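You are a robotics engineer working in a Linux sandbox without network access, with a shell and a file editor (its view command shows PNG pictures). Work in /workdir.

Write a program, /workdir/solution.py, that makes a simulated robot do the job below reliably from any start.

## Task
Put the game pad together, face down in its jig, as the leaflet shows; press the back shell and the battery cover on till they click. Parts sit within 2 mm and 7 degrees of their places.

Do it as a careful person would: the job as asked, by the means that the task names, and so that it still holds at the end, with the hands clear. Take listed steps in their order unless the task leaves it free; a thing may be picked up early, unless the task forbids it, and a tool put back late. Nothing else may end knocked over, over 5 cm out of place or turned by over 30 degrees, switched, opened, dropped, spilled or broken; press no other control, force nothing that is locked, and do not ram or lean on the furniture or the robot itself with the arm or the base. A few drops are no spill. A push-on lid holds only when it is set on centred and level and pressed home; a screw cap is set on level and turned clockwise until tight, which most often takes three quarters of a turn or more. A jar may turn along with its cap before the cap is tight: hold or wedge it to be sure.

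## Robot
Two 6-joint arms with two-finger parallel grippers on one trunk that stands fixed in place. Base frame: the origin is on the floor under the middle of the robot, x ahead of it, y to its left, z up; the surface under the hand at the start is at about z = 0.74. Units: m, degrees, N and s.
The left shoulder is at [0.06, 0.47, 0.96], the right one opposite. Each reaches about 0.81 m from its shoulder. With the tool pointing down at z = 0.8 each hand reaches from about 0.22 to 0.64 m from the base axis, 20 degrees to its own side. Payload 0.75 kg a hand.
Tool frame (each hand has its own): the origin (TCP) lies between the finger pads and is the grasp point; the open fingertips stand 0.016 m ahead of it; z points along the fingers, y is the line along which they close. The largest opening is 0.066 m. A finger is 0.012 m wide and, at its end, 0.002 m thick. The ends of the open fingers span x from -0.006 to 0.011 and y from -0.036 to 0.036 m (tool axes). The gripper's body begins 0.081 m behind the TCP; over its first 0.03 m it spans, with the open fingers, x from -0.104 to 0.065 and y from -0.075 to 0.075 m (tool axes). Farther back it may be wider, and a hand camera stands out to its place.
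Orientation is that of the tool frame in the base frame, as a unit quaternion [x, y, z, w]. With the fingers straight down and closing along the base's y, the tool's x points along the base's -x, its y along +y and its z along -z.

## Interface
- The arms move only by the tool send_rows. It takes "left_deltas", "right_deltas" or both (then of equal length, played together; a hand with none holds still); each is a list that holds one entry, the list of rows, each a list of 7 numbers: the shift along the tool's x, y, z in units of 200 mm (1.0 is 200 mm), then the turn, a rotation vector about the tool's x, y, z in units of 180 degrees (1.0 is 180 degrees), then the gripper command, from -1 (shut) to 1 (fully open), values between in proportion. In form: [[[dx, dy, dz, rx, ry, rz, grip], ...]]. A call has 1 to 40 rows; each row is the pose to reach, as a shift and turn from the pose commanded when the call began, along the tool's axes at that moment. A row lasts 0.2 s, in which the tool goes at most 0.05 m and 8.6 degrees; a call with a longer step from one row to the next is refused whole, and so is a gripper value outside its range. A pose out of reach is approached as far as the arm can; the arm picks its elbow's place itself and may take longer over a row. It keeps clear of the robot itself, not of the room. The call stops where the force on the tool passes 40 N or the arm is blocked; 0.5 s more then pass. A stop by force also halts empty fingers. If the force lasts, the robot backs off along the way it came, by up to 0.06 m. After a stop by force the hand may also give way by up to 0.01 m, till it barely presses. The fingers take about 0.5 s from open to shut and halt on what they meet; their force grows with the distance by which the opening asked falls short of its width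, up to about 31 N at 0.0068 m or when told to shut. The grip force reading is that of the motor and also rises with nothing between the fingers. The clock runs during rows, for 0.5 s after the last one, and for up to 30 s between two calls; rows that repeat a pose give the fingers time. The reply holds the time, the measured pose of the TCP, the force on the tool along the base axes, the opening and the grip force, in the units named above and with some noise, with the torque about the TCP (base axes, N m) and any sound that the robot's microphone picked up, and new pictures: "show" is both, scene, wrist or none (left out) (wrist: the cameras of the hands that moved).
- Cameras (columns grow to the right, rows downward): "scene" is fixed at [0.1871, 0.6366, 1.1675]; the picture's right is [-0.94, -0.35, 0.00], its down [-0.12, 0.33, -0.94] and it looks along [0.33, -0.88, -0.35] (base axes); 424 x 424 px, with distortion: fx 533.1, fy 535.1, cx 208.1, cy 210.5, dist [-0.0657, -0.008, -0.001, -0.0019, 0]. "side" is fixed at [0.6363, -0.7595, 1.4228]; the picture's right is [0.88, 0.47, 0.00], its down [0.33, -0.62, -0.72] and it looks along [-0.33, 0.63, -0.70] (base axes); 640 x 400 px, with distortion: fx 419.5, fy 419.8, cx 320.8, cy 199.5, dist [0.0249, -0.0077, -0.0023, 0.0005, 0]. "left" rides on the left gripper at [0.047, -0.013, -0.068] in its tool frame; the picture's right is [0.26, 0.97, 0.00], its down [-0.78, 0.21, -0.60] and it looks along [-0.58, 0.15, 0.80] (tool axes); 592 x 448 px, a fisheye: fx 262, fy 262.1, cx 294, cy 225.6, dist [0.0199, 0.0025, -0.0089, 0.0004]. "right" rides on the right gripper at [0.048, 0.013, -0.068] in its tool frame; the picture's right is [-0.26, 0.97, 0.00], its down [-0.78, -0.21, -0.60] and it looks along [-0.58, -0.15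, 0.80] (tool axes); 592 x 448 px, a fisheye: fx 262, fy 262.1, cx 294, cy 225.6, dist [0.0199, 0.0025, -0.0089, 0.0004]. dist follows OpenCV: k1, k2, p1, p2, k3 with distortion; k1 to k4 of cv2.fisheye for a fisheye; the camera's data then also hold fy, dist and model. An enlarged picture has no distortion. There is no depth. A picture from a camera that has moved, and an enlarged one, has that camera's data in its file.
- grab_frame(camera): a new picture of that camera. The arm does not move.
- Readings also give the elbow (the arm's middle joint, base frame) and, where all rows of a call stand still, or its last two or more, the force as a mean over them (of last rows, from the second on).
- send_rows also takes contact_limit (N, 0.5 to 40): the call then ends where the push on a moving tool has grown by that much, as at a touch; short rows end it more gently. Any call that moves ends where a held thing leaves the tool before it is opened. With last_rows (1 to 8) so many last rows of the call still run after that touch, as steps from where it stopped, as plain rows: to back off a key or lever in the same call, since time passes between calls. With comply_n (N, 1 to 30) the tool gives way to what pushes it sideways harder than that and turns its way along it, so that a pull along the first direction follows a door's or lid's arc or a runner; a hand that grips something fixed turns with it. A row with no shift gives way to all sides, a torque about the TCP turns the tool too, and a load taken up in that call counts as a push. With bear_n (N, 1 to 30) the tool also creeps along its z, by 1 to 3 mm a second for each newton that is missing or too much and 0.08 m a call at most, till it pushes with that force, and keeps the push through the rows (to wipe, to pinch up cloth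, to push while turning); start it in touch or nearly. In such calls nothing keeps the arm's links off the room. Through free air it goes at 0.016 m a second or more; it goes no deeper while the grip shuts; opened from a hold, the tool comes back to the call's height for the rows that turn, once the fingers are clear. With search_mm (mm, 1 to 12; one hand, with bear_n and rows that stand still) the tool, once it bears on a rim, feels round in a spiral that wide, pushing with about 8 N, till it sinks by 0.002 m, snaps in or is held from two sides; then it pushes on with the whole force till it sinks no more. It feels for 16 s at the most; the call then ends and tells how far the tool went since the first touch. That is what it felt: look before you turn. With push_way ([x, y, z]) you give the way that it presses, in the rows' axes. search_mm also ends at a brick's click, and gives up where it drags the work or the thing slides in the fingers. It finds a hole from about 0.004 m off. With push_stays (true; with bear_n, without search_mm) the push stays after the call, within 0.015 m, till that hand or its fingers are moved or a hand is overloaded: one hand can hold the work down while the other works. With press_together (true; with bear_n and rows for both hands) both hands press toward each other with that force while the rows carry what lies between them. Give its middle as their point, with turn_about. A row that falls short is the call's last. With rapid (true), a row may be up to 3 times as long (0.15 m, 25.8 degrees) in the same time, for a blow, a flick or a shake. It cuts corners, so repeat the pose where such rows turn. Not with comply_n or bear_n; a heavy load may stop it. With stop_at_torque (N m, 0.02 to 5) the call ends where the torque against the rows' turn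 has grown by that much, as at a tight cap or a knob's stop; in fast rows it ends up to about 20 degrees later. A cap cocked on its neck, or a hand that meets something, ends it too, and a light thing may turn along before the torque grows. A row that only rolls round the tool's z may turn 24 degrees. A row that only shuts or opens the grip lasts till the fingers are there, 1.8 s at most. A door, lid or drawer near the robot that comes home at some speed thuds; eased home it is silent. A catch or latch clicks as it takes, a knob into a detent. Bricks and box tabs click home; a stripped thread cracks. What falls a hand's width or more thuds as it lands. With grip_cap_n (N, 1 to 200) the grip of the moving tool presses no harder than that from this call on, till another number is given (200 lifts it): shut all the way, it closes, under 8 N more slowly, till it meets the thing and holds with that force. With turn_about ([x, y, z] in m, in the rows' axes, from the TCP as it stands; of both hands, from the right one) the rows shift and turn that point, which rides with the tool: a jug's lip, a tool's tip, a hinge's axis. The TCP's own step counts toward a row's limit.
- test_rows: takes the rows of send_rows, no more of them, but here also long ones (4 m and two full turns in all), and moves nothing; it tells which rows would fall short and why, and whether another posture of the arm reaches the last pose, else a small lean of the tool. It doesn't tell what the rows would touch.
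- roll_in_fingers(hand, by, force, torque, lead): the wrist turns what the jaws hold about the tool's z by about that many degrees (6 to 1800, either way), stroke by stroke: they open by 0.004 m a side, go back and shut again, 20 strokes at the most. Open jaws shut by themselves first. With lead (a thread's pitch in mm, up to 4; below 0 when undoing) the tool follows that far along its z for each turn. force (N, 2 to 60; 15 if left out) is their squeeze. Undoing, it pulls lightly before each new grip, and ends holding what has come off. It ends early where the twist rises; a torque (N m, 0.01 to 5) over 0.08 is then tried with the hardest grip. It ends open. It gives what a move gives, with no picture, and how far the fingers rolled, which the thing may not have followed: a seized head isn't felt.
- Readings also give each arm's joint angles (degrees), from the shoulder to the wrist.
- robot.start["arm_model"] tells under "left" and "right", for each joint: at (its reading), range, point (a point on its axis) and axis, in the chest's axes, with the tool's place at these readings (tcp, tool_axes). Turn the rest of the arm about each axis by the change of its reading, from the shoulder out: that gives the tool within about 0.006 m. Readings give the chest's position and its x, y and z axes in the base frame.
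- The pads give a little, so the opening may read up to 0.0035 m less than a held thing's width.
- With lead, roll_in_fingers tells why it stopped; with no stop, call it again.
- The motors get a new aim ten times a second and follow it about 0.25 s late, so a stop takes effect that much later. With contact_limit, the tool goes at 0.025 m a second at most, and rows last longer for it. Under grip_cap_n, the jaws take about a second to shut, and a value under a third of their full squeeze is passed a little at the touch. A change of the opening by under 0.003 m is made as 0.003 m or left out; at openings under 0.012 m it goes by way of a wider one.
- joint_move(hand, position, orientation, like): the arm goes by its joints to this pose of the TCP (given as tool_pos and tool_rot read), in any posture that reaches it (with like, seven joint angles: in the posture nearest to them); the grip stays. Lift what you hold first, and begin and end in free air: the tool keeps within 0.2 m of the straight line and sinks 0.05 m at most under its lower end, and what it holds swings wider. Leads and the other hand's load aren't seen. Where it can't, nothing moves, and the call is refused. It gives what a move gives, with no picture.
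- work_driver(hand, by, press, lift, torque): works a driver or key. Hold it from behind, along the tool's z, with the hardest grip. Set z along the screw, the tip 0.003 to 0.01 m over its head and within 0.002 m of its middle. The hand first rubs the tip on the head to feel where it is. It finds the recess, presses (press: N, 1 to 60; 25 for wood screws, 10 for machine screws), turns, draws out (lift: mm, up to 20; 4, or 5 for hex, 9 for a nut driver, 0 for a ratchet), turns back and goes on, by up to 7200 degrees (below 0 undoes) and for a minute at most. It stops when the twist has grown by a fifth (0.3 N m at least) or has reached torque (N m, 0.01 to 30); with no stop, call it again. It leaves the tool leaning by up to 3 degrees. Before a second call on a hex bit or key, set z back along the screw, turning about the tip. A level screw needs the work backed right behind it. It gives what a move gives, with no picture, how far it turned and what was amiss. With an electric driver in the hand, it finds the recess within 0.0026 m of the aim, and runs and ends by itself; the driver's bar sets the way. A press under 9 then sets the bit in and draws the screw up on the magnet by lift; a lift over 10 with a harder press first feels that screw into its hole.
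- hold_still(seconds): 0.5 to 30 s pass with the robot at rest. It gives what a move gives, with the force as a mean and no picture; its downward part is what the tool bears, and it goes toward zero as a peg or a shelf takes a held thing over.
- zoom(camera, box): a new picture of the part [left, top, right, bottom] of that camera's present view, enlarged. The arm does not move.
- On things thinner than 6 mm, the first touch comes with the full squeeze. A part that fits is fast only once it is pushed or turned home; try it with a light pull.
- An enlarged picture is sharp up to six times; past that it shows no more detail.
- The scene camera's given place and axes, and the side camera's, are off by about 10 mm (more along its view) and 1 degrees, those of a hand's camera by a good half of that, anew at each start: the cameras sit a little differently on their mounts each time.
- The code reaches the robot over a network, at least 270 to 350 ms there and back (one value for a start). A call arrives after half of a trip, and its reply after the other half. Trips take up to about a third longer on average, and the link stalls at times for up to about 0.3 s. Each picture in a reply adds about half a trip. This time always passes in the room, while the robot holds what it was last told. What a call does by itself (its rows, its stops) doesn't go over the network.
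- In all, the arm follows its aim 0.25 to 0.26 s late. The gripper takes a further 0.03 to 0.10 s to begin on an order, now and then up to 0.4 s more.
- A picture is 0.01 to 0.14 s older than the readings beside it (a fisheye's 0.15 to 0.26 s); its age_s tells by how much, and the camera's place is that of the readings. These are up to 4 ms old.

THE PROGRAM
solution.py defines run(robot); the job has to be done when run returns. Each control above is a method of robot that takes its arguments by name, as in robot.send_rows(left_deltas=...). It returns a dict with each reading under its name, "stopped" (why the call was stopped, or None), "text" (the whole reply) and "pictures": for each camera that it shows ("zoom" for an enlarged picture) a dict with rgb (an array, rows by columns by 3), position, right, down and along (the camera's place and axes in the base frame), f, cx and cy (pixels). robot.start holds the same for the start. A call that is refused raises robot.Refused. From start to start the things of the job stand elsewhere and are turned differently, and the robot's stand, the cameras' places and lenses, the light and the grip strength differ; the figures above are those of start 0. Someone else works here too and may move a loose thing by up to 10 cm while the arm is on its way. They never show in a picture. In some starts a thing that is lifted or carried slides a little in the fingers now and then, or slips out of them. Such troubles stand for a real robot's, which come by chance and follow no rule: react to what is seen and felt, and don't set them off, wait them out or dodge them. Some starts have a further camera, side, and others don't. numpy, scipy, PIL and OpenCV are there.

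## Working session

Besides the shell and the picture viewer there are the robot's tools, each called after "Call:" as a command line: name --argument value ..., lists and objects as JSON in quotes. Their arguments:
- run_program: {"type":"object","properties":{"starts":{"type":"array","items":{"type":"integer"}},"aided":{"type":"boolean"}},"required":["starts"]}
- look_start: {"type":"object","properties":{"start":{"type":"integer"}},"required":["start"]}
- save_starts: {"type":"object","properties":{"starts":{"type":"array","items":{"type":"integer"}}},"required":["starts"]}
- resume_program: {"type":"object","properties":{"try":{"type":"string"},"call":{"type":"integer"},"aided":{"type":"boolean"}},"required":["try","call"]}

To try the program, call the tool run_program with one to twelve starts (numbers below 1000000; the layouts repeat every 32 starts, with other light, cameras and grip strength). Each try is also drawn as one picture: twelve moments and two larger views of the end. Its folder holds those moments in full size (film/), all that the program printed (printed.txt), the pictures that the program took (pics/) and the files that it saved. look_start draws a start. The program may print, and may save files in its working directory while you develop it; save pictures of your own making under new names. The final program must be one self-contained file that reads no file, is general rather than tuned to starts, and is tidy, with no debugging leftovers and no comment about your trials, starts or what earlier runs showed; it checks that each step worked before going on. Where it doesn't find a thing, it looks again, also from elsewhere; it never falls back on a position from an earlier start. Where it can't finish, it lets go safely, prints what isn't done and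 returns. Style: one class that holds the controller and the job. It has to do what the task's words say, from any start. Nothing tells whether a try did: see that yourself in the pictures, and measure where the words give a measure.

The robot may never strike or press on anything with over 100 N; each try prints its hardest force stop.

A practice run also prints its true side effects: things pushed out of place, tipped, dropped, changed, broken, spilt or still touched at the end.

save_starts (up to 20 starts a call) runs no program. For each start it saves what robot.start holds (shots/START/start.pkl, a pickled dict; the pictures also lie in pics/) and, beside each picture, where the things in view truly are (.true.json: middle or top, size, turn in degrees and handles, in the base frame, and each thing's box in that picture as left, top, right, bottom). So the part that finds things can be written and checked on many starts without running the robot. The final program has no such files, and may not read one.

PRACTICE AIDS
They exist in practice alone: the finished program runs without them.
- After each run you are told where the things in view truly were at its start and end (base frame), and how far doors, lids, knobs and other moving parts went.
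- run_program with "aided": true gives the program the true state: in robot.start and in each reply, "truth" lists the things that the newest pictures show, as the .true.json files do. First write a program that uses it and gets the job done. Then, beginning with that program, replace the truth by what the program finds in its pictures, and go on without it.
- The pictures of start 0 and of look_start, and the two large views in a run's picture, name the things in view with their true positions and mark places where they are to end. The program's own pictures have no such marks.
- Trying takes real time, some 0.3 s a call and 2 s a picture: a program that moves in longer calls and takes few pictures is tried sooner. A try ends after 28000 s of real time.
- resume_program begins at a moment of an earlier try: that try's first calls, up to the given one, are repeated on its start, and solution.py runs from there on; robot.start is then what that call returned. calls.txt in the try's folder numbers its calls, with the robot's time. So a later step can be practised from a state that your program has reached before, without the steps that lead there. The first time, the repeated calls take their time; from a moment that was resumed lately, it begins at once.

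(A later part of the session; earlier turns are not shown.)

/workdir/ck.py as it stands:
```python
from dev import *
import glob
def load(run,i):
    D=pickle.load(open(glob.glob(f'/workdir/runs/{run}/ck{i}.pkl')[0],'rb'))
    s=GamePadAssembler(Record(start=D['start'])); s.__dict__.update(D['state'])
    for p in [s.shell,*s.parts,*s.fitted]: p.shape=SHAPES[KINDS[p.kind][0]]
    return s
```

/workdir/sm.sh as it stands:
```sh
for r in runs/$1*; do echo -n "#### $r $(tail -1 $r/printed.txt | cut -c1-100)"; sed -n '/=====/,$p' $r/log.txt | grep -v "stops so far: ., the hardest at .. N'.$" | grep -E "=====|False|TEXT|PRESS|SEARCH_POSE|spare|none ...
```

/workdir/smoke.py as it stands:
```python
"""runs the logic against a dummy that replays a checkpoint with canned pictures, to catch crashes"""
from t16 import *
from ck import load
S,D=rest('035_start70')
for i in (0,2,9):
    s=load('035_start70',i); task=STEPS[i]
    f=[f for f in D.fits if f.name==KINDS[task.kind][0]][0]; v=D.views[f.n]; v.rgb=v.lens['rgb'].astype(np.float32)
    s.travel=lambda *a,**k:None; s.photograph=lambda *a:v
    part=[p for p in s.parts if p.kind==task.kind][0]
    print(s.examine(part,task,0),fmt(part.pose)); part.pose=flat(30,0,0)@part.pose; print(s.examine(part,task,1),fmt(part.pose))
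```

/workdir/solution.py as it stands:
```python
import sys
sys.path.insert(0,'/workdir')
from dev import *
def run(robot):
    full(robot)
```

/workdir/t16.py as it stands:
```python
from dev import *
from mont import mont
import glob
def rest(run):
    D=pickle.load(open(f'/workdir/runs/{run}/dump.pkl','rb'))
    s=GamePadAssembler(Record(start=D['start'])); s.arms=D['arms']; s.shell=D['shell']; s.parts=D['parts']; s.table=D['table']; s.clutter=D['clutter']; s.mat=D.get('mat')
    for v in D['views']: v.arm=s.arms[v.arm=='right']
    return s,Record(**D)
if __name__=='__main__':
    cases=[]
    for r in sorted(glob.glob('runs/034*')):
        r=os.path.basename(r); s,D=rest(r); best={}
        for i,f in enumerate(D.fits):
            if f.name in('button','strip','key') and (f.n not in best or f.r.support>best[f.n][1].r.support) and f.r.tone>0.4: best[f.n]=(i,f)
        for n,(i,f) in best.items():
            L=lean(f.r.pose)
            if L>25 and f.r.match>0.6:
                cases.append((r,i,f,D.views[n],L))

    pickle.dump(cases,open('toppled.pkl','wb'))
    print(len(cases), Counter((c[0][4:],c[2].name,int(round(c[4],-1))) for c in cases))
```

Call:
run_program --starts '[600,601,602,604,605,607,609,610,612,614,616,618]'

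```text
start 600: the program ran to its end; ended at 1075 s after 441 calls; force stops 0; side effects: none; picture: runs/086_start600/film.png
truly, at the start (base frame, m): orange pad button middle [0.446, 0.067, 0.746], turned 153.0 degrees; cream pad button middle [0.516, -0.374, 0.746], turned -86.0 degrees; cream pad button middle [0.394, -0.144, 0.746], turned 11.0 degrees; orange pad button middle [0.434, -0.19, 0.746], turned 95.0 degrees; direction key middle [0.452, 0.12, 0.746], turned -94.0 degrees; start key strip middle [0.415, 0.179, 0.745], turned -144.0 degrees; contact rubber middle [0.537, 0.156, 0.756], turned -88.0 degrees; contact rubber middle [0.54, 0.08, 0.756], turned -88.0 degrees; pad circuit board middle [0.599, 0.12, 0.758], turned -88.0 degrees; battery pack middle [0.631, -0.194, 0.744], turned 174.0 degrees; back shell middle [0.498, -0.262, 0.749], turned -12.0 degrees; battery cover middle [0.625, -0.054, 0.746], turned 57.0 degrees; front shell middle [0.525, -0.1, 0.759], turned -90.0 degrees; ribbed rest middle [0.569, 0.119, 0.747], turned -88.0 degrees; alcohol bottle middle [0.425, -0.482, 0.783], turned -80.0 degrees; polish bottle middle [0.35, -0.482, 0.776], turned -95.0 degrees
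truly, at the end (base frame, m): orange pad button middle [0.513, -0.142, 0.753], turned 169.0 degrees; cream pad button middle [0.525, -0.154, 0.753], turned 16.0 degrees; cream pad button middle [0.537, -0.142, 0.753], turned 101.0 degrees; orange pad button middle [0.525, -0.13, 0.753], turned 65.0 degrees; direction key middle [0.525, -0.058, 0.753], turned -89.0 degrees; start key strip middle [0.519, -0.1, 0.753], turned 89.0 degrees; contact rubber middle [0.525, -0.058, 0.761], turned 179.0 degrees; contact rubber middle [0.525, -0.142, 0.761], turned -90.0 degrees; pad circuit board middle [0.526, -0.1, 0.766], turned -90.0 degrees; battery pack middle [0.525, -0.1, 0.778], turned -90.0 degrees; back shell middle [0.525, -0.1, 0.768], turned 90.0 degrees; battery cover middle [0.525, -0.1, 0.779], turned -90.0 degrees; yellow lead middle [0.422, 0.381, 0.743]; polish bottle middle [0.35, -0.482, 0.776], turned -95.0 degrees; alcohol bottle middle [0.425, -0.482, 0.783], turned -80.0 degrees; swab tube middle [0.505, -0.481, 0.783], turned -85.0 degrees
done 1059.4

start 601: the program ran to its end; ended at 916 s after 348 calls; force stops 0; side effects: none; picture: runs/086_start601/film.png
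truly, at the start (base frame, m): orange pad button middle [0.334, 0.002, 0.746], turned 72.0 degrees; cream pad button middle [0.469, -0.277, 0.746], turned 52.0 degrees; cream pad button middle [0.331, -0.082, 0.746], turned -38.0 degrees; orange pad button middle [0.344, -0.261, 0.746], turned 111.0 degrees; direction key middle [0.406, -0.16, 0.746], turned -118.0 degrees; start key strip middle [0.302, 0.222, 0.745], turned 14.0 degrees; contact rubber middle [0.478, 0.297, 0.756], turned -101.0 degrees; contact rubber middle [0.463, 0.223, 0.756], turned -101.0 degrees; pad circuit board middle [0.531, 0.248, 0.758], turned -101.0 degrees; battery pack middle [0.287, -0.022, 0.744], turned 7.0 degrees; back shell middle [0.57, -0.207, 0.749], turned -91.0 degrees; battery cover middle [0.561, 0.035, 0.746], turned -115.0 degrees; ribbed rest middle [0.501, 0.254, 0.747], turned -101.0 degrees; front shell middle [0.475, 0.0, 0.759], turned -90.0 degrees; alcohol bottle middle [0.375, -0.382, 0.783], turned -80.0 degrees; polish bottle middle [0.3, -0.382, 0.776], turned -95.0 degrees
truly, at the end (base frame, m): orange pad button middle [0.463, -0.042, 0.753], turned 88.0 degrees; cream pad button middle [0.475, -0.054, 0.753], turned 124.0 degrees; cream pad button middle [0.487, -0.042, 0.753], turned 26.0 degrees; orange pad button middle [0.475, -0.03, 0.753], turned 160.0 degrees; direction key middle [0.475, 0.042, 0.753], turned -90.0 degrees; start key strip middle [0.469, 0.0, 0.753], turned 90.0 degrees; contact rubber middle [0.475, 0.042, 0.761], turned 180.0 degrees; contact rubber middle [0.475, -0.042, 0.761], turned -90.0 degrees; pad circuit board middle [0.475, 0.0, 0.766], turned -90.0 degrees; battery pack middle [0.475, 0.0, 0.778], turned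 -89.0 degrees; back shell middle [0.475, 0.0, 0.768], turned -90.0 degrees; battery cover middle [0.475, 0.0, 0.779], turned -90.0 degrees; polish bottle middle [0.3, -0.382, 0.776], turned -95.0 degrees; alcohol bottle middle [0.375, -0.382, 0.783], turned -80.0 degrees; swab tube middle [0.455, -0.381, 0.783], turned -85.0 degrees; yellow lead middle [0.372, 0.481, 0.743]
done 899.8

start 602: the program ran to its end; ended at 874 s after 350 calls; force stops 0; side effects: none; picture: runs/086_start602/film.png
truly, at the start (base frame, m): orange pad button middle [0.309, -0.071, 0.746], turned 41.0 degrees; cream pad button middle [0.282, -0.241, 0.746], turned 120.0 degrees; cream pad button middle [0.372, -0.19, 0.746], turned 123.0 degrees; orange pad button middle [0.375, -0.063, 0.746], turned 147.0 degrees; direction key middle [0.315, 0.185, 0.746], turned 15.0 degrees; start key strip middle [0.308, 0.015, 0.745], turned -93.0 degrees; contact rubber middle [0.518, 0.165, 0.756], turned -89.0 degrees; contact rubber middle [0.519, 0.089, 0.756], turned -89.0 degrees; pad circuit board middle [0.579, 0.128, 0.758], turned -89.0 degrees; battery pack middle [0.395, 0.006, 0.744], turned 122.0 degrees; back shell middle [0.426, -0.321, 0.749], turned 73.0 degrees; battery cover middle [0.375, -0.13, 0.746], turned -28.0 degrees; front shell middle [0.475, -0.1, 0.759], turned -90.0 degrees; ribbed rest middle [0.549, 0.128, 0.747], turned -89.0 degrees; yellow lead middle [0.372, 0.381, 0.743]; polish bottle middle [0.3, -0.482, 0.776], turned -95.0 degrees
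truly, at the end (base frame, m): orange pad button middle [0.475, -0.129, 0.753], turned -3.0 degrees; cream pad button middle [0.487, -0.142, 0.753], turned 0.0 degrees; cream pad button middle [0.475, -0.154, 0.753], turned 151.0 degrees; orange pad button middle [0.463, -0.141, 0.753], turned 162.0 degrees; direction key middle [0.475, -0.058, 0.753], turned 90.0 degrees; start key strip middle [0.469, -0.1, 0.753], turned -90.0 degrees; contact rubber middle [0.475, -0.057, 0.761], turned 180.0 degrees; contact rubber middle [0.475, -0.141, 0.761], turned -90.0 degrees; pad circuit board middle [0.474, -0.099, 0.766], turned -90.0 degrees; battery pack middle [0.475, -0.1, 0.778], turned 90.0 degrees; back shell middle [0.475, -0.1, 0.768], turned 90.0 degrees; battery cover middle [0.475, -0.1, 0.779], turned -90.0 degrees; yellow lead middle [0.372, 0.381, 0.743]; polish bottle middle [0.3, -0.482, 0.776], turned -95.0 degrees; alcohol bottle middle [0.375, -0.482, 0.783], turned -80.0 degrees; swab tube middle [0.455, -0.481, 0.783], turned -85.0 degrees
done 858.0

start 604: the program ran to its end; ended at 901 s after 356 calls; force stops 0; side effects: none; picture: runs/086_start604/film.png
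truly, at the start (base frame, m): orange pad button middle [0.573, 0.002, 0.746], turned 174.0 degrees; cream pad button middle [0.382, -0.018, 0.746], turned 170.0 degrees; cream pad button middle [0.417, -0.119, 0.746], turned -86.0 degrees; orange pad button middle [0.286, -0.152, 0.746], turned 115.0 degrees; direction key middle [0.335, 0.159, 0.746], turned 58.0 degrees; start key strip middle [0.39, 0.114, 0.745], turned -37.0 degrees; contact rubber middle [0.489, 0.246, 0.756], turned -90.0 degrees; contact rubber middle [0.489, 0.17, 0.756], turned -90.0 degrees; pad circuit board middle [0.55, 0.208, 0.758], turned -90.0 degrees; battery pack middle [0.33, -0.004, 0.744], turned -75.0 degrees; back shell middle [0.557, -0.19, 0.749], turned -89.0 degrees; battery cover middle [0.562, -0.071, 0.746], turned -179.0 degrees; front shell middle [0.475, 0.0, 0.759], turned -90.0 degrees; ribbed rest middle [0.52, 0.208, 0.747], turned -90.0 degrees; alcohol bottle middle [0.375, -0.382, 0.783], turned -80.0 degrees; polish bottle middle [0.3, -0.382, 0.776], turned -95.0 degrees
truly, at the end (base frame, m): orange pad button middle [0.463, -0.041, 0.753], turned -141.0 degrees; cream pad button middle [0.475, -0.054, 0.753], turned -174.0 degrees; cream pad button middle [0.487, -0.042, 0.753], turned -26.0 degrees; orange pad button middle [0.475, -0.03, 0.753], turned 10.0 degrees; direction key middle [0.475, 0.042, 0.753], turned 90.0 degrees; start key strip middle [0.469, 0.0, 0.753], turned 90.0 degrees; contact rubber middle [0.475, 0.043, 0.761], turned 180.0 degrees; contact rubber middle [0.475, -0.041, 0.761], turned -90.0 degrees; pad circuit board middle [0.475, 0.001, 0.766], turned -90.0 degrees; battery pack middle [0.475, 0.0, 0.778], turned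 -90.0 degrees; back shell middle [0.475, 0.0, 0.768], turned -90.0 degrees; battery cover middle [0.475, 0.0, 0.779], turned -90.0 degrees; polish bottle middle [0.3, -0.382, 0.776], turned -95.0 degrees; alcohol bottle middle [0.375, -0.382, 0.783], turned -80.0 degrees; swab tube middle [0.455, -0.381, 0.783], turned -85.0 degrees; yellow lead middle [0.372, 0.481, 0.743]
done 885.0

start 605: the program ran to its end; ended at 880 s after 373 calls; force stops 0; side effects: none; picture: runs/086_start605/film.png
truly, at the start (base frame, m): orange pad button middle [0.379, 0.024, 0.746], turned 147.0 degrees; cream pad button middle [0.544, -0.129, 0.746], turned 5.0 degrees; cream pad button middle [0.537, -0.182, 0.746], turned 18.0 degrees; orange pad button middle [0.547, 0.041, 0.746], turned 53.0 degrees; direction key middle [0.367, 0.367, 0.746], turned 128.0 degrees; start key strip middle [0.443, -0.133, 0.745], turned -105.0 degrees; contact rubber middle [0.496, 0.302, 0.756], turned -99.0 degrees; contact rubber middle [0.484, 0.227, 0.756], turned -99.0 degrees; pad circuit board middle [0.55, 0.255, 0.758], turned -99.0 degrees; battery pack middle [0.301, 0.216, 0.744], turned -40.0 degrees; back shell middle [0.332, -0.144, 0.749], turned 92.0 degrees; battery cover middle [0.576, 0.131, 0.746], turned -90.0 degrees; front shell middle [0.475, 0.05, 0.759], turned -90.0 degrees; alcohol bottle middle [0.375, -0.332, 0.783], turned -80.0 degrees; polish bottle middle [0.3, -0.332, 0.776], turned -95.0 degrees; swab tube middle [0.455, -0.331, 0.783], turned -85.0 degrees
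truly, at the end (base frame, m): orange pad button middle [0.475, 0.02, 0.753], turned 150.0 degrees; cream pad button middle [0.487, 0.008, 0.753], turned 37.0 degrees; cream pad button middle [0.475, -0.004, 0.753], turned 92.0 degrees; orange pad button middle [0.463, 0.008, 0.753], turned 9.0 degrees; direction key middle [0.475, 0.092, 0.753], turned 0.0 degrees; start key strip middle [0.469, 0.05, 0.753], turned 90.0 degrees; contact rubber middle [0.475, 0.092, 0.761], turned 180.0 degrees; contact rubber middle [0.476, 0.009, 0.761], turned -90.0 degrees; pad circuit board middle [0.475, 0.05, 0.766], turned -90.0 degrees; battery pack middle [0.475, 0.05, 0.778], turned 90.0 degrees; back shell middle [0.475, 0.05, 0.768], turned 90.0 degrees; battery cover middle [0.475, 0.05, 0.779], turned -90.0 degrees; polish bottle middle [0.3, -0.332, 0.776], turned -95.0 degrees; alcohol bottle middle [0.375, -0.332, 0.783], turned -80.0 degrees; swab tube middle [0.455, -0.331, 0.783], turned -85.0 degrees; contact spray can middle [0.535, -0.33, 0.792], turned -105.0 degrees
done 864.3

start 607: the program ran to its end; ended at 857 s after 347 calls; force stops 0; side effects: none; picture: runs/086_start607/film.png
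truly, at the start (base frame, m): orange pad button middle [0.37, -0.203, 0.746], turned -129.0 degrees; cream pad button middle [0.403, -0.135, 0.746], turned 148.0 degrees; cream pad button middle [0.359, 0.053, 0.746], turned -169.0 degrees; orange pad button middle [0.353, -0.159, 0.746], turned 138.0 degrees; direction key middle [0.404, 0.047, 0.746], turned -93.0 degrees; start key strip middle [0.563, -0.002, 0.745], turned -173.0 degrees; contact rubber middle [0.461, 0.221, 0.756], turned -95.0 degrees; contact rubber middle [0.454, 0.145, 0.756], turned -95.0 degrees; pad circuit board middle [0.518, 0.178, 0.758], turned -95.0 degrees; battery pack middle [0.451, -0.268, 0.744], turned -57.0 degrees; back shell middle [0.56, -0.154, 0.749], turned -96.0 degrees; battery cover middle [0.336, -0.025, 0.746], turned -26.0 degrees; alcohol bottle middle [0.375, -0.382, 0.783], turned -80.0 degrees; swab tube middle [0.455, -0.381, 0.783], turned -85.0 degrees; polish bottle middle [0.3, -0.382, 0.776], turned -95.0 degrees; front shell middle [0.475, 0.0, 0.759], turned -90.0 degrees
truly, at the end (base frame, m): orange pad button middle [0.475, -0.03, 0.753], turned -99.0 degrees; cream pad button middle [0.487, -0.042, 0.753], turned 135.0 degrees; cream pad button middle [0.475, -0.054, 0.753], turned -154.0 degrees; orange pad button middle [0.463, -0.042, 0.753], turned 127.0 degrees; direction key middle [0.475, 0.042, 0.753], turned -90.0 degrees; start key strip middle [0.469, 0.0, 0.753], turned -90.0 degrees; contact rubber middle [0.475, -0.042, 0.761], turned -90.0 degrees; contact rubber middle [0.475, 0.042, 0.761], turned 180.0 degrees; pad circuit board middle [0.475, 0.0, 0.766], turned -90.0 degrees; battery pack middle [0.475, 0.0, 0.778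], turned 90.0 degrees; back shell middle [0.475, 0.0, 0.768], turned -90.0 degrees; battery cover middle [0.475, 0.0, 0.779], turned -90.0 degrees; polish bottle middle [0.3, -0.382, 0.776], turned -95.0 degrees; alcohol bottle middle [0.375, -0.382, 0.783], turned -80.0 degrees; swab tube middle [0.455, -0.381, 0.783], turned -85.0 degrees; yellow lead middle [0.372, 0.481, 0.743]
done 842.8

start 609: the program ran to its end; ended at 1043 s after 454 calls; force stops 0; side effects: none; picture: runs/086_start609/film.png
truly, at the start (base frame, m): orange pad button middle [0.426, -0.303, 0.746], turned 79.0 degrees; cream pad button middle [0.382, -0.089, 0.746], turned 119.0 degrees; cream pad button middle [0.407, -0.209, 0.746], turned -23.0 degrees; orange pad button middle [0.683, -0.296, 0.746], turned 16.0 degrees; direction key middle [0.467, 0.002, 0.746], turned -24.0 degrees; start key strip middle [0.579, -0.268, 0.745], turned -152.0 degrees; contact rubber middle [0.532, 0.175, 0.756], turned -83.0 degrees; contact rubber middle [0.541, 0.099, 0.756], turned -83.0 degrees; pad circuit board middle [0.597, 0.144, 0.758], turned -83.0 degrees; battery pack middle [0.487, -0.076, 0.744], turned 93.0 degrees; back shell middle [0.485, -0.207, 0.749], turned 90.0 degrees; battery cover middle [0.587, -0.357, 0.746], turned -32.0 degrees; alcohol bottle middle [0.475, -0.482, 0.783], turned -80.0 degrees; polish bottle middle [0.4, -0.482, 0.776], turned -95.0 degrees; swab tube middle [0.555, -0.481, 0.783], turned -85.0 degrees; contact spray can middle [0.635, -0.48, 0.792], turned -105.0 degrees
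truly, at the end (base frame, m): orange pad button middle [0.575, -0.13, 0.753], turned 3.0 degrees; cream pad button middle [0.587, -0.142, 0.753], turned 113.0 degrees; cream pad button middle [0.575, -0.154, 0.753], turned -55.0 degrees; orange pad button middle [0.563, -0.142, 0.753], turned 51.0 degrees; direction key middle [0.575, -0.058, 0.753], turned 0.0 degrees; start key strip middle [0.569, -0.1, 0.753], turned -90.0 degrees; contact rubber middle [0.575, -0.142, 0.761], turned -90.0 degrees; contact rubber middle [0.575, -0.058, 0.761], turned -180.0 degrees; pad circuit board middle [0.575, -0.1, 0.766], turned -90.0 degrees; battery pack middle [0.575, -0.1, 0.778], turned 90.0 degrees; back shell middle [0.575, -0.1, 0.768], turned 90.0 degrees; battery cover middle [0.575, -0.1, 0.779], turned -90.0 degrees; polish bottle middle [0.4, -0.482, 0.776], turned -95.0 degrees; yellow lead middle [0.472, 0.381, 0.743]; alcohol bottle middle [0.475, -0.482, 0.783], turned -80.0 degrees; swab tube middle [0.555, -0.481, 0.783], turned -85.0 degrees
done 1027.4

start 610: the program ran to its end; ended at 881 s after 366 calls; force stops 0; side effects: none; picture: runs/086_start610/film.png
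truly, at the start (base frame, m): orange pad button middle [0.359, -0.017, 0.746], turned 171.0 degrees; cream pad button middle [0.395, 0.028, 0.746], turned -18.0 degrees; cream pad button middle [0.289, -0.125, 0.746], turned -164.0 degrees; orange pad button middle [0.397, -0.112, 0.746], turned 178.0 degrees; direction key middle [0.342, -0.08, 0.746], turned 138.0 degrees; start key strip middle [0.602, 0.076, 0.745], turned -114.0 degrees; contact rubber middle [0.468, 0.214, 0.756], turned -84.0 degrees; contact rubber middle [0.477, 0.139, 0.756], turned -84.0 degrees; pad circuit board middle [0.533, 0.183, 0.758], turned -84.0 degrees; battery pack middle [0.363, 0.122, 0.744], turned 73.0 degrees; back shell middle [0.402, -0.248, 0.749], turned 169.0 degrees; battery cover middle [0.587, -0.325, 0.746], turned -16.0 degrees; front shell middle [0.475, -0.05, 0.759], turned -90.0 degrees; ribbed rest middle [0.503, 0.18, 0.747], turned -84.0 degrees; yellow plug middle [0.484, 0.397, 0.746], turned -90.0 degrees; yellow lead middle [0.372, 0.431, 0.743]
truly, at the end (base frame, m): orange pad button middle [0.463, -0.092, 0.753], turned -175.0 degrees; cream pad button middle [0.475, -0.104, 0.753], turned -90.0 degrees; cream pad button middle [0.487, -0.092, 0.753], turned -146.0 degrees; orange pad button middle [0.475, -0.08, 0.753], turned 150.0 degrees; direction key middle [0.475, -0.008, 0.753], turned 90.0 degrees; start key strip middle [0.469, -0.05, 0.753], turned 89.0 degrees; contact rubber middle [0.476, -0.092, 0.761], turned -90.0 degrees; contact rubber middle [0.475, -0.008, 0.761], turned -180.0 degrees; pad circuit board middle [0.475, -0.05, 0.766], turned -90.0 degrees; battery pack middle [0.475, -0.05, 0.778], turned 90.0 degrees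; back shell middle [0.475, -0.05, 0.768], turned -90.0 degrees; battery cover middle [0.475, -0.05, 0.779], turned 90.0 degrees; polish bottle middle [0.3, -0.432, 0.776], turned -95.0 degrees; alcohol bottle middle [0.375, -0.432, 0.783], turned -80.0 degrees; swab tube middle [0.455, -0.431, 0.783], turned -85.0 degrees; yellow lead middle [0.372, 0.431, 0.743]
done 865.8

start 612: the program ran to its end; ended at 1015 s after 408 calls; force stops 0; side effects: none; picture: runs/086_start612/film.png
truly, at the start (base frame, m): orange pad button middle [0.331, -0.084, 0.746], turned 38.0 degrees; cream pad button middle [0.341, -0.278, 0.746], turned 30.0 degrees; cream pad button middle [0.305, -0.001, 0.746], turned 51.0 degrees; orange pad button middle [0.374, -0.169, 0.746], turned 15.0 degrees; direction key middle [0.358, 0.132, 0.746], turned 106.0 degrees; start key strip middle [0.323, -0.034, 0.745], turned -171.0 degrees; contact rubber middle [0.463, 0.213, 0.756], turned -89.0 degrees; contact rubber middle [0.464, 0.137, 0.756], turned -89.0 degrees; pad circuit board middle [0.525, 0.176, 0.758], turned -89.0 degrees; battery pack middle [0.383, 0.006, 0.744], turned -136.0 degrees; back shell middle [0.471, -0.25, 0.749], turned 97.0 degrees; battery cover middle [0.568, -0.013, 0.746], turned 47.0 degrees; front shell middle [0.475, -0.05, 0.759], turned -90.0 degrees; ribbed rest middle [0.495, 0.175, 0.747], turned -89.0 degrees; alcohol bottle middle [0.375, -0.432, 0.783], turned -80.0 degrees; polish bottle middle [0.3, -0.432, 0.776], turned -95.0 degrees
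truly, at the end (base frame, m): orange pad button middle [0.463, -0.092, 0.753], turned 55.0 degrees; cream pad button middle [0.487, -0.092, 0.753], turned 151.0 degrees; cream pad button middle [0.475, -0.104, 0.753], turned -11.0 degrees; orange pad button middle [0.475, -0.08, 0.753], turned -15.0 degrees; direction key middle [0.475, -0.008, 0.753], turned 0.0 degrees; start key strip middle [0.469, -0.05, 0.753], turned 90.0 degrees; contact rubber middle [0.476, -0.092, 0.761], turned -90.0 degrees; contact rubber middle [0.475, -0.008, 0.761], turned -180.0 degrees; pad circuit board middle [0.475, -0.05, 0.766], turned -90.0 degrees; battery pack middle [0.475, -0.05, 0.778], turned -90.0 degrees; back shell middle [0.475, -0.05, 0.768], turned 90.0 degrees; battery cover middle [0.475, -0.05, 0.779], turned 90.0 degrees; polish bottle middle [0.3, -0.432, 0.776], turned -95.0 degrees; alcohol bottle middle [0.375, -0.432, 0.783], turned -80.0 degrees; yellow lead middle [0.372, 0.431, 0.743]; swab tube middle [0.455, -0.431, 0.783], turned -85.0 degrees
done 1000.5

start 614: the program ran to its end; ended at 887 s after 347 calls; force stops 0; side effects: none; picture: runs/086_start614/film.png
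truly, at the start (base frame, m): orange pad button middle [0.355, -0.115, 0.746], turned 148.0 degrees; cream pad button middle [0.376, 0.181, 0.746], turned -37.0 degrees; cream pad button middle [0.292, -0.064, 0.746], turned -71.0 degrees; orange pad button middle [0.291, -0.105, 0.746], turned -25.0 degrees; direction key middle [0.342, 0.044, 0.746], turned 159.0 degrees; start key strip middle [0.444, 0.148, 0.745], turned 91.0 degrees; contact rubber middle [0.516, 0.256, 0.756], turned -88.0 degrees; contact rubber middle [0.52, 0.18, 0.756], turned -88.0 degrees; pad circuit board middle [0.579, 0.221, 0.758], turned -88.0 degrees; battery pack middle [0.573, 0.055, 0.744], turned -10.0 degrees; back shell middle [0.492, -0.276, 0.749], turned 152.0 degrees; battery cover middle [0.403, 0.244, 0.746], turned 132.0 degrees; front shell middle [0.475, 0.0, 0.759], turned -90.0 degrees; alcohol bottle middle [0.375, -0.382, 0.783], turned -80.0 degrees; polish bottle middle [0.3, -0.382, 0.776], turned -95.0 degrees; swab tube middle [0.455, -0.381, 0.783], turned -85.0 degrees
truly, at the end (base frame, m): orange pad button middle [0.463, -0.042, 0.753], turned -152.0 degrees; cream pad button middle [0.475, -0.054, 0.753], turned 5.0 degrees; cream pad button middle [0.487, -0.042, 0.753], turned -101.0 degrees; orange pad button middle [0.475, -0.03, 0.753], turned -118.0 degrees; direction key middle [0.475, 0.043, 0.753], turned 90.0 degrees; start key strip middle [0.469, 0.0, 0.753], turned 90.0 degrees; contact rubber middle [0.475, 0.042, 0.761], turned 180.0 degrees; contact rubber middle [0.475, -0.042, 0.761], turned -90.0 degrees; pad circuit board middle [0.475, 0.0, 0.766], turned -90.0 degrees; battery pack middle [0.475, 0.0, 0.778], turned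 -90.0 degrees; back shell middle [0.475, 0.0, 0.768], turned -90.0 degrees; battery cover middle [0.475, 0.0, 0.779], turned 90.0 degrees; polish bottle middle [0.3, -0.382, 0.776], turned -95.0 degrees; alcohol bottle middle [0.375, -0.382, 0.783], turned -80.0 degrees; swab tube middle [0.455, -0.381, 0.783], turned -85.0 degrees; yellow lead middle [0.372, 0.481, 0.743]
done 871.4

start 616: the program ran to its end; ended at 894 s after 357 calls; force stops 0; side effects: none; picture: runs/086_start616/film.png
truly, at the start (base frame, m): orange pad button middle [0.519, -0.125, 0.746], turned 160.0 degrees; cream pad button middle [0.551, -0.171, 0.746], turned -175.0 degrees; cream pad button middle [0.433, 0.012, 0.746], turned -153.0 degrees; orange pad button middle [0.482, 0.151, 0.746], turned 76.0 degrees; direction key middle [0.444, -0.065, 0.746], turned -105.0 degrees; start key strip middle [0.349, 0.017, 0.745], turned 78.0 degrees; contact rubber middle [0.552, 0.254, 0.756], turned -93.0 degrees; contact rubber middle [0.549, 0.178, 0.756], turned -93.0 degrees; pad circuit board middle [0.611, 0.213, 0.758], turned -93.0 degrees; battery pack middle [0.363, 0.153, 0.744], turned -157.0 degrees; back shell middle [0.616, -0.143, 0.749], turned 91.0 degrees; battery cover middle [0.39, -0.158, 0.746], turned 175.0 degrees; front shell middle [0.525, 0.0, 0.759], turned -90.0 degrees; polish bottle middle [0.35, -0.382, 0.776], turned -95.0 degrees; alcohol bottle middle [0.425, -0.382, 0.783], turned -80.0 degrees; ribbed rest middle [0.581, 0.214, 0.747], turned -93.0 degrees
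truly, at the end (base frame, m): orange pad button middle [0.513, -0.042, 0.753], turned 143.0 degrees; cream pad button middle [0.525, -0.054, 0.753], turned -178.0 degrees; cream pad button middle [0.537, -0.042, 0.753], turned -165.0 degrees; orange pad button middle [0.525, -0.03, 0.753], turned 15.0 degrees; direction key middle [0.525, 0.042, 0.753], turned -90.0 degrees; start key strip middle [0.519, 0.0, 0.753], turned 91.0 degrees; contact rubber middle [0.524, 0.042, 0.761], turned -180.0 degrees; contact rubber middle [0.525, -0.042, 0.761], turned -90.0 degrees; pad circuit board middle [0.525, 0.0, 0.766], turned -90.0 degrees; battery pack middle [0.525, 0.0, 0.778], turned 90.0 degrees; back shell middle [0.525, 0.0, 0.768], turned 90.0 degrees; battery cover middle [0.525, 0.0, 0.779], turned -90.0 degrees; polish bottle middle [0.35, -0.382, 0.776], turned -95.0 degrees; alcohol bottle middle [0.425, -0.382, 0.783], turned -80.0 degrees; swab tube middle [0.505, -0.381, 0.783], turned -85.0 degrees; yellow lead middle [0.422, 0.481, 0.743]
done 876.7

start 618: the program ran to its end; ended at 956 s after 407 calls; force stops 0; side effects: none; picture: runs/086_start618/film.png
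truly, at the start (base frame, m): orange pad button middle [0.333, -0.306, 0.746], turned -36.0 degrees; cream pad button middle [0.605, -0.249, 0.746], turned -89.0 degrees; cream pad button middle [0.391, -0.373, 0.746], turned -147.0 degrees; orange pad button middle [0.387, -0.091, 0.746], turned 171.0 degrees; direction key middle [0.378, -0.046, 0.746], turned -174.0 degrees; start key strip middle [0.388, -0.289, 0.745], turned 98.0 degrees; contact rubber middle [0.514, 0.162, 0.756], turned -88.0 degrees; contact rubber middle [0.516, 0.086, 0.756], turned -88.0 degrees; pad circuit board middle [0.576, 0.126, 0.758], turned -88.0 degrees; battery pack middle [0.305, 0.054, 0.744], turned -28.0 degrees; back shell middle [0.505, -0.269, 0.749], turned -174.0 degrees; battery cover middle [0.381, 0.07, 0.746], turned -35.0 degrees; front shell middle [0.475, -0.1, 0.759], turned -90.0 degrees; ribbed rest middle [0.546, 0.125, 0.747], turned -88.0 degrees; yellow plug middle [0.484, 0.347, 0.746], turned -90.0 degrees; yellow lead middle [0.372, 0.381, 0.743]
truly, at the end (base frame, m): orange pad button middle [0.463, -0.142, 0.753], turned 25.0 degrees; cream pad button middle [0.475, -0.154, 0.753], turned -30.0 degrees; cream pad button middle [0.487, -0.142, 0.753], turned -13.0 degrees; orange pad button middle [0.475, -0.13, 0.753], turned 144.0 degrees; direction key middle [0.475, -0.058, 0.753], turned -179.0 degrees; start key strip middle [0.469, -0.1, 0.753], turned 90.0 degrees; contact rubber middle [0.475, -0.057, 0.761], turned 180.0 degrees; contact rubber middle [0.475, -0.141, 0.761], turned -90.0 degrees; pad circuit board middle [0.475, -0.1, 0.766], turned -90.0 degrees; battery pack middle [0.475, -0.099, 0.778], turned -90.0 degrees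; back shell middle [0.475, -0.1, 0.768], turned -90.0 degrees; battery cover middle [0.475, -0.1, 0.779], turned -90.0 degrees; yellow lead middle [0.372, 0.381, 0.743]; polish bottle middle [0.3, -0.482, 0.776], turned -95.0 degrees; alcohol bottle middle [0.375, -0.482, 0.783], turned -80.0 degrees; yellow plug middle [0.484, 0.347, 0.746], turned -90.0 degrees
done 939.8
```

```bash
cd /workdir && cp core.py old/core_086.py; sh sm.sh 086 | sed 's/<[^>]*SEARCH_POSE True[^>]*>//g' | cut -c1-600; python mine.py 86 86; grep -h "REVIEW" runs/086*/log.txt | awk '{print $3}' | sort | uniq -c
```

```text
#### runs/086_start600 done 1059.4  |dire R ps. |star Rps. |oran p. |oran p. |crea ps. |crea ps. |rubb R < 565.8 TEXT ['stopped in row 8 (left hand): the held thing left the to> < 565.8 HELD False 4.6 chg [-0. 0. 0. -0. -0. -0.] [-238.8 -18.1 28.8> < 570.8 SEARCH_POSE False [501.9 141.6 752.4 y-8.2 t2.9] 0.44 -64> < 570.8 EXAMINE False [502.3 140.6 753.2 y-10.4 t2.9]>pp. |rubb Rpp. |boar Rpp. |back p.*P. |batt ps. |cove Rpp.*P. |end 
#### runs/086_start601 done 899.8  |dire p. |star p. |oran p. |oran ps. |crea ps.pt. |crea ps. |rubb p. |rubb ps. |boar p. |back  < 673.2 SEARCH_POSE False [586.4 -124.4 740.5 y-89.9 t1.0] 0.82 501> < 673.2 PICK_UP False> p.*P. |batt ps. |cove ps.*P. |end 
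#### runs/086_start602 done 858.0  |dire ps. |star ps. |oran p. |oran p. |crea p. |crea p. |rubb pp. |rubb Rpp. |boar pppps. |back p.*P. |batt ps. |cove p.*P. |end 
#### runs/086_start604 done 885.0  |dire ps. |star p. |oran ps. |oran p. |crea ps. |crea ps. |rubb p. |rubb p. |boar p. |back p.*P. |batt ps. |cove psss.*P. |end 
#### runs/086_start605 done 864.3  |dire ps. |star Rps. |oran pss. |oran p. |crea p.pt. |crea ps. |rubb ps. |rubb p. |boar p. |back p.*P. |batt pps. |cove p.*P. |end 
#### runs/086_start607 done 842.8  |dire p. |star Rpp. |oran p. |oran ps. |crea ps. |crea ps. |rubb p. |rubb p. |boar Rp. |back p.*P. |batt ps. |cove ps.*P. |end 
#### runs/086_start609 done 1027.4  |dire p. |star p. |oran p. |oran p. |crea p.pt. |crea p. |rubb Rpp. |rubb Rpp. |boar Rpp. |back p.*P. |batt psss. |cove psss < 936.8 BEST_SEAT None> < 936.8 INSERT False>ps.*P. |end 
#### runs/086_start610 done 865.8  |dire p. |star Rps. |oran ps. |oran ps. |crea ps.pt. |crea ps. |rubb p. |rubb Rpps. |boar p. |back p.*P. |batt ps. |cove ps.*P. |end 
#### runs/086_start612 done 1000.5  |dire p. |star ps. |oran p. |oran ps. |crea ps. |crea pps. |rubb pp. |rubb Rpp. |boar p. |back ps.*P. |batt psss. |cove Rpps.*P. |end 
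#### runs/086_start614 done 871.4  |dire ps. |star p. |oran p. |oran ps. |crea ps. |crea ps. |rubb p. |rubb p. |boar p. |back p.*P. |batt ps. |cove p.*P. |end 
#### runs/086_start616 done 876.7  |dire p. |star ps. |oran p. |oran ps. |crea p.pt. |crea p. |rubb p. |rubb Rpps. |boar Rps. |back p.*P. |batt pps. |cove p.*P. |end 
#### runs/086_start618 done 939.8  |dire ps. |star p. |oran ps. |oran p. |crea ps.pt. |crea ps. |rubb p. |rubb Rpps. |boar < 643.6 TEXT ['stopped in row 10 (left hand): the held thing left the t> < 643.6 HELD False 0.4 chg [ 0. 0. 0. -0. -0. 0.] [-140.5 63.9 35.1 > < 643.6 INSERT False> < 648.2 SEARCH_POSE False [539.8 43.9 748.7 y92.2 t8.2] 0.57 38> < 648.2 EXAMINE False [541.5 45.7 740.1 y-88.2 t0.4]> Rppppp < 691.6 HELD False 12.9 chg [ 0. 0. 0. 0. 0. -0.] [-194.0 78.2 22.6> < 691.6 PICK_UP False> < 697.8 HELD False 12.9 chg [ 0. 0. 0. 0. 0. -0.] [-235.4 -45.9 6.3>ppp. |back p.*P. |batt ps.
direction plain [12, 6] stir [6, 0] first [ 1.58 -0.01  3.29] [0.66 0.28 0.68] stir  
start plain [13, 6] stir [6, 0] first [ 0.91 -0.04  2.68] [0.47 0.65 0.2 ] stir  
orange plain [24, 10] stir [11, 1] first [ 0.77 -0.02  2.86] [0.53 0.16 0.66] stir [  3.6   -0.16   3.54 614.92] [0. 0. 0. 0.]
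cream plain [24, 17] stir [17, 0] first [ 1.04 -0.03  3.33] [0.72 0.46 0.82] stir  
rubber plain [26, 5] stir [5, 0] first [ 1.26 -0.29  2.9 ] [0.83 0.34 0.44] stir  
board plain [19, 8] stir [2, 0] first [ 1.25 -0.04  3.35] [0.68 0.78 0.85] stir  
back plain [12, 0] stir [1, 0] first   stir  
battery plain [14, 12] stir [16, 3] first [ 1.42 -0.21  3.57] [0.36 0.53 0.5 ] stir [  2.95   0.29   2.47 600.45] [ 0.24  0.31  0.26 14.91]
cover plain [15, 7] stir [11, 4] first [ 1.14 -0.23  2.81] [0.35 0.53 0.23] stir [  2.43   0.23   2.04 632.44] [0.55 0.42 0.27 0.65]
    144 []
```

```bash
cd /workdir && for x in 604:cover 609:battery 612:battery; do echo "## $x"; sed -n "/===== .* ${x#*:}/,\$p" runs/086_start${x%:*}/log.txt | sed -n '/BEST_SEAT/,/SEATING/p' | grep -v "fit.*\(cover\|battery\) m" | cut -c1-150 | head -62 | grep -v "  cr"; done
```

```text
## 604:cover
 816.2 BEST_SEAT [0.0 0.0 13.7 y180.0 t0.0]
 827.2   mv r [477.   6. 793.] err [-1.81 -1.12 -3.72] [-0.37  0.39 -0.13] F [-4.5, -3.9, -3.3] rch 546
 827.2 HELD True 34.1 chg [ 0.14 -0.1  -0.04 -0.07  0.1  -0.18] [1.3 -1.7 40.5 y-179.5 t0.5]
 827.2 fit269 v105 back shell m1.00 t1.00 d [-0.9  -0.46  0.22] [ 0.03  0.   -0.04]
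 836.1 PROBE 4 [0.69 0.32 2.47] [ 0.03 -0.18  0.13] 
 836.1 HELD True 34.1 chg [-0.57 -0.23  0.36  0.94 -1.23  0.46] [-2.0 0.5 36.9 y178.9 t1.5]
 836.1 fit271 v106 back shell m1.00 t1.00 d [-0.18  0.07 -0.04] [ 0.06 -0.1  -0.1 ]
 842.7 PROBE 4 [0.01 1.   2.66] [ 0.71 -0.67 -0.14] stir2.35 [1.59 1.8 ]
 842.7 HELD True 34.1 chg [-0.17  0.14 -1.65 -0.62 -1.02  0.18] [-0.6 -0.1 38.2 y179.8 t1.6]
 842.7 fit273 v107 back shell m1.00 t1.00 d [-0.9  -0.17  0.41] [ 0.04  0.08 -0.09]
 847.4 PROBE 4 [ 0.66 -0.72  2.03] [ 0.21 -0.97  0.04] stir2.5 [1.6 2.5]
 849.6   mv r [476.   7. 791.] err [1.26 0.1  2.82] [ 0.36  0.06 -0.15] F [-10.1, -8.0, -1.1] rch 551
 849.6 HELD True 34.1 chg [ 0.37  0.1   1.28 -0.32  2.53 -0.09] [-1.1 1.0 45.3 y-179.9 t2.5]
 849.6 fit275 v108 back shell m0.98 t0.97 d [-0.57 -0.15  0.12] [ 0.01 -0.02 -0.03]
 852.5   mv r [476.   6. 791.] err [-0.09 -0.75 -1.42] [-0.07  0.19 -0.03] F [-3.0, -3.1, -2.1] rch 545
 857.9 PROBE 4 [0.04 0.09 1.19] [-0.13  0.16  0.13] stir2.6500000000000004 [2.06 1.99]
 859.7   mv r [476.   6. 782.] err [0.59 0.41 0.96] [ 0.16 -0.16  0.07] F [3.6, 1.9, 1.3] rch 545
 859.7 HELD True 34.1 chg [-0.05  0.15 -0.15 -0.33  0.07 -0.02] [-0.9 0.3 34.3 y-180.0 t0.2]
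 859.7 INSERT True
 867.3   mv r [477.   6. 805.] err [1.37 1.27 3.03] [ 0.27 -0.29 -0.24] F [-1.1, -0.5, -1.8] rch 546
 867.3 RELEASE gap 14.0 tip 38.3 opening 48.0
 867.3 fit283 v110 back shell m0.95 t1.00 d [ 0.33 -0.26  0.18] [ 0.    0.26 -0.05]
 867.3 SEATING True [ 0.91 -0.28  1.67 -0.39  0.23 -0.14]
## 609:battery
 787.7 BEST_SEAT [0.0 0.0 13.9 y0.0 t0.0]
 791.8   mv r [ 572. -102.  790.] err [-1.22 -2.19 -3.04] [0.29 0.37 0.21] F [-2.5, -3.2, -3.3] rch 531
 791.8 HELD True 40.0 chg [ 0.09  0.09  0.09 -0.21  0.25 -0.1 ] [2.1 -1.3 40.9 y-0.1 t0.6]
 791.8 fit191 v107 back shell m0.99 t1.00 d [0.05 0.44 0.21] [-0.02  0.01  0.08]
 798.7 PROBE 4 [0.84 0.8  2.92] [-0.71  0.22  0.17] 
 798.7 HELD True 40.0 chg [ 0.78  0.13  0.1  -0.81 -5.85 -0.6 ] [-0.9 1.3 36.6 y1.3 t5.7]
 798.7 fit193 v108 back shell m0.99 t0.89 d [-0.02  0.26  0.2 ] [-0.05  0.04  0.11]
 801.6   mv r [ 573. -102.  789.] err [-1.41  0.13 -2.72] [ 0.09  0.42 -0.23] F [-3.8, -4.5, -1.7] rch 549
 820.0 PROBE 4 [0.87 0.42 2.73] [ 0.27  0.15 -0.17] stir2.35 [1.95 1.41]
 820.0 HELD True 40.0 chg [-0.97 -0.15 -0.35  0.33  3.16  0.87] [-0.4 1.5 37.9 y-0.8 t3.4]
 820.0 fit195 v109 back shell m0.97 t0.91 d [-0.18  0.4   0.13] [-0.03 -0.03  0.09]
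 823.0   mv r [ 572. -102.  788.] err [1.52 0.25 1.42] [-0.18 -0.08  0.18] F [-0.1, -0.1, -2.0] rch 541
 828.6 PROBE 4 [-0.07 -0.03  1.38] [-0.01  0.51  0.21] stir2.5 [2.55 1.7 ]
 830.7   mv r [ 572. -102.  789.] err [ 0.63 -0.51  0.04] [ 0.11 -0.13  0.06] F [8.1, 9.2, -1.8] rch 540
 830.7 HELD True 40.0 chg [-0.11 -0.01  0.17  0.08 -0.12  0.03] [0.3 1.2 43.1 y-0.1 t0.3]
 830.7 fit197 v110 back shell m0.98 t0.93 d [0.16 0.47 0.18] [-0.01 -0.04  0.08]
 842.3 PROBE 4 [-0.05  0.09  0.67] [0.26 0.12 0.06] stir2.6500000000000004 [2.51 1.68]
 842.3 HELD True 40.0 chg [-0.18 -0.04 -0.49  0.42  2.19  0.24] [0.1 0.1 35.8 y-0.6 t2.4]
 842.3 INSERT True
 847.5   mv r [ 572. -102.  804.] err [1.38 0.75 2.54] [-0.02 -0.27  0.09] F [10.8, 10.9, -1.3] rch 542
 847.5 RELEASE gap 14.0 tip 37.8 opening 55.2
 847.5 fit199 v112 back shell m0.96 t0.72 d [0.05 0.41 0.27] [-0.03  0.02  0.05]
 847.5 SEATING True [-0.11 -0.    0.42  1.1  -0.24 -0.22]
 865.8 BEST_SEAT [0.0 0.0 13.7 y180.0 t0.0]
 878.5   mv r [569. -98. 793.] err [-0.44 -1.89 -0.87] [-0.14  0.62 -0.15] F [-14.7, -7.1, -0.7] rch 567
 878.5 HELD True 34.0 chg [ 0.07 -0.05  0.19 -0.06 -0.02  0.03] [1.9 -0.4 43.2 y-179.8 t0.6]
 878.5 fit207 v116 back shell m1.00 t1.00 d [-0.49  0.6   0.08] [-0.01 -0.05  0.14]
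 888.3 PROBE 4 [1.63 0.04 2.72] [ 0.23 -0.07 -0.16] 
 888.3 HELD True 34.0 chg [-0.05  0.01  0.05  0.05 -0.02  0.02] [-0.6 2.2 37.0 y-179.9 t0.3]
 888.3 fit209 v117 back shell m0.98 t1.00 d [-0.53  0.82  0.24] [-0.03  0.01  0.1 ]
 892.7 PROBE 4 [-0.27 -0.54  0.81] [-0.11  0.15  0.11] stir2.35 [1.95 1.41]
 894.5   mv r [570. -98. 782.] err [-0.02 -0.45  0.63] [ 0.12  0.16 -0.13] F [-13.3, -6.1, 0.6] rch 568
 894.5 HELD True 34.0 chg [-1.62  0.46 -3.7  -1.65 -2.04 -0.42] [0.4 0.3 37.7 y-178.6 t2.1]
 894.5 HELD True 34.0 chg [-0.14  0.09  0.7  -0.35  0.04 -0.07] [-0.1 0.2 37.2 y-178.4 t2.2]
 894.5 fit218 v119 back shell m1.00 t1.00 d [ 0.05  0.63 -0.21] [-0.1   0.02  0.12]
 913.1 PROBE 4 [-0.47  0.02  2.03] [-1.91 -1.64  1.12] stir2.5 [1.95 1.41]
 915.2   mv r [570. -98. 788.] err [ 0.08 -0.82 -0.38] [ 0.25  0.24 -0.19] F [0.2, 0.9, -0.4] rch 564
 915.2 HELD True 34.0 chg [ 0.81 -0.04  0.96  0.76  0.48 -0.95] [1.1 0.9 41.4 y-179.5 t1.5]
 915.2 fit220 v120 back shell m1.00 t1.00 d [-0.24  0.89  0.33] [ 0.04 -0.11  0.1 ]
 918.0   mv r [571. -98. 789.] err [-1.54 -0.98 -1.96] [-0.11  0.46  0.18] F [-6.3, -3.7, -0.6] rch 566
 936.8 PROBE 4 [-0.24 -0.19  2.04] [0.29 0.17 0.15] stir2.6500000000000004 [1.62 1.42]
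 936.8 HELD True 34.0 chg [-1.19  0.34 -1.01 -1.65 -2.83  0.67] [-0.8 0.2 37.9 y-179.9 t3.0]
 936.8 fit228 v121 back shell m1.00 t1.00 d [-0.59  0.52  0.16] [ 0.   -0.04  0.08]
 936.8 BEST_SEAT None
 936.8 INSERT False
 948.1   mv r [473. -80. 753.] err [-0.2   0.15 -0.84] [-0.29  0.11 -0.01] F [1.3, 2.3, -1.3] rch 480
 948.1 HELD True 34.0 chg [ 0.77 -0.77  0.99  1.56  2.82  1.32] [-20.6 -99.8 6.1 y103.4 t2.9]
 951.0   mv r [473. -79. 746.] err [-0.39 -0.47 -0.05] [0.07 0.29 0.12] F [1.6, 1.4, -2.3] rch 471
## 612:battery
 805.9 BEST_SEAT [0.0 0.0 13.9 y180.0 t0.0]
 812.0   mv r [476. -39. 790.] err [-1.76 -0.67 -3.27] [-0.23  0.41  0.07] F [-8.4, -5.9, -3.2] rch 538
 812.0 HELD True 24.3 chg [ 0.23  0.05 -0.39 -0.13 -0.29 -0.13] [1.0 -1.8 41.0 y-179.8 t0.3]
 812.0 fit293 v104 back shell m0.97 t0.43 d [-0.64 -0.52 -0.17] [0.03 0.09 0.09]
 824.2 PROBE 4 [0.72 0.47 4.75] [-0.16 -0.13 -0.2 ] 
 824.2 HELD True 24.3 chg [ 0.12  0.03 -0.11  0.09  0.34  0.04] [-0.9 0.2 38.7 y-179.7 t0.1]
 824.2 fit295 v105 back shell m0.96 t0.47 d [-0.56 -0.59  0.11] [-0.06  0.2   0.11]
 840.9 PROBE 4 [-0.05  0.81  2.47] [-0.34  0.39  0.11] stir2.35 [1.67 1.72]
 840.9 HELD True 24.3 chg [ 0.4   0.05 -0.91 -0.4  -4.42 -0.72] [-1.0 -0.6 37.0 y-179.1 t4.3]
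 840.9 fit297 v106 back shell m0.98 t0.40 d [-0.74 -0.42  0.3 ] [-0.06  0.16  0.16]
 844.0   mv r [476. -37. 787.] err [ 0.13 -1.43 -1.27] [-0.07  0.01 -0.06] F [-0.8, -0.1, -1.1] rch 547
 866.4 PROBE 4 [ 0.08 -0.08  2.09] [-0.27 -0.26  0.34] stir2.5 [1.64 2.29]
 868.4   mv r [476. -37. 788.] err [ 1.62 -0.64 -0.77] [0.25 0.06 0.3 ] F [12.9, 9.3, -3.0] rch 548
 868.4 HELD True 24.3 chg [-1.23 -0.06  0.26  0.37 -3.89 -0.18] [-1.6 1.3 42.4 y179.9 t4.0]
 868.4 fit299 v107 back shell m0.97 t0.69 d [-0.34 -0.39  0.25] [-0.05  0.06  0.09]
 871.4   mv r [476. -38. 787.] err [ 0.85 -1.    1.71] [ 0.08  0.02 -0.03] F [-1.5, -1.9, -1.1] rch 557
 882.8 PROBE 4 [ 0.63 -0.07  0.5 ] [-0.08 -0.07 -0.08] stir2.6500000000000004 [1.69 2.24]
 882.8 HELD True 24.3 chg [-0.59 -0.09  0.55  0.54  0.79  0.12] [-0.9 0.4 34.4 y179.9 t0.8]
 882.8 INSERT True
 888.1   mv r [476. -39. 801.] err [0.26 0.57 0.55] [ 0.08 -0.14 -0.01] F [4.5, 4.1, -0.2] rch 559
 888.1 RELEASE gap 14.0 tip 37.7 opening 39.3
 888.1 fit301 v109 back shell m0.95 t0.29 d [-0.43 -0.36  0.22] [-0.08  0.05  0.1 ]
 888.1 SEATING True [ 0.3  -0.29  0.86 -0.53  1.38 -0.15]
 953.5 BEST_SEAT [0.0 0.0 13.7 y180.0 t0.0]
 957.7   mv r [476. -39. 791.] err [-0.34 -1.17  0.7 ] [-0.2   0.18  0.01] F [-9.7, -7.5, -0.9] rch 540
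 957.7 HELD True 34.0 chg [ 0.03 -0.04  0.08 -0.15  0.07  0.03] [1.2 -0.4 44.8 y-179.9 t0.4]
 957.7 fit314 v117 back shell m0.99 t0.96 d [-0.47 -0.54 -0.1 ] [-0.   -0.06  0.08]
 966.4 PROBE 4 [-0.02 -0.34 -0.17] [-0.59  0.12  0.04] 
 968.6 PROBE 4 [1.02 0.64 3.11] [-0.37 -0.18  0.03] 
 968.6 HELD True 34.0 chg [-0.12  0.09  0.25 -0.05  0.01 -0.1 ] [-1.3 0.4 37.0 y-179.7 t0.4]
 968.6 fit316 v118 back shell m0.95 t1.00 d [-0.67 -0.03  0.12] [0.   0.04 0.08]
 975.1 PROBE 4 [-1.02 -0.61  0.19] [-0.77  0.48  0.14] stir2.35 [1.67 1.72]
 976.9   mv r [476. -39. 780.] err [0.22 0.22 1.1 ] [-0.08 -0.07 -0.18] F [10.0, 6.5, 2.7] rch 539
 976.9 HELD True 34.0 chg [ 0.05  0.04 -0.43 -0.12 -0.08  0.05] [-0.7 0.1 34.6 y-179.7 t0.2]
 976.9 INSERT True
 983.1   mv r [476. -38. 804.] err [ 0.1   0.72 -0.58] [-0.03 -0.17 -0.27] F [2.9, 3.4, -2.3] rch 541
 983.1 RELEASE gap 14.0 tip 39.1 opening 48.0
 983.1 fit318 v120 back shell m1.00 t1.00 d [-0.6  -0.48 -0.15] [-0.    0.01  0.09]
 983.1 SEATING True [-0.36  0.11  1.65 -0.29  0.13 -0.01]
```

```bash
cd /workdir && python smoke.py | tail -2 && awk 'length>125' core.py | wc -l && cp core.py solution.py && grep -n "open(\|pickle\|import " solution.py
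```

```text
True [489.6 -282.7 739.5 y-28.3 t0.0]
True [489.6 -282.8 739.4 y151.7 t0.1]
0
7:from collections import Counter
8:from contextlib import suppress
9:from itertools import product
10:from types import SimpleNamespace as Record
12:import cv2
13:import numpy as np
14:from numpy.linalg import inv, norm
15:from scipy import ndimage
16:from scipy.optimize import least_squares, linprog
17:from scipy.spatial import ConvexHull
18:from scipy.spatial.transform import Rotation
```

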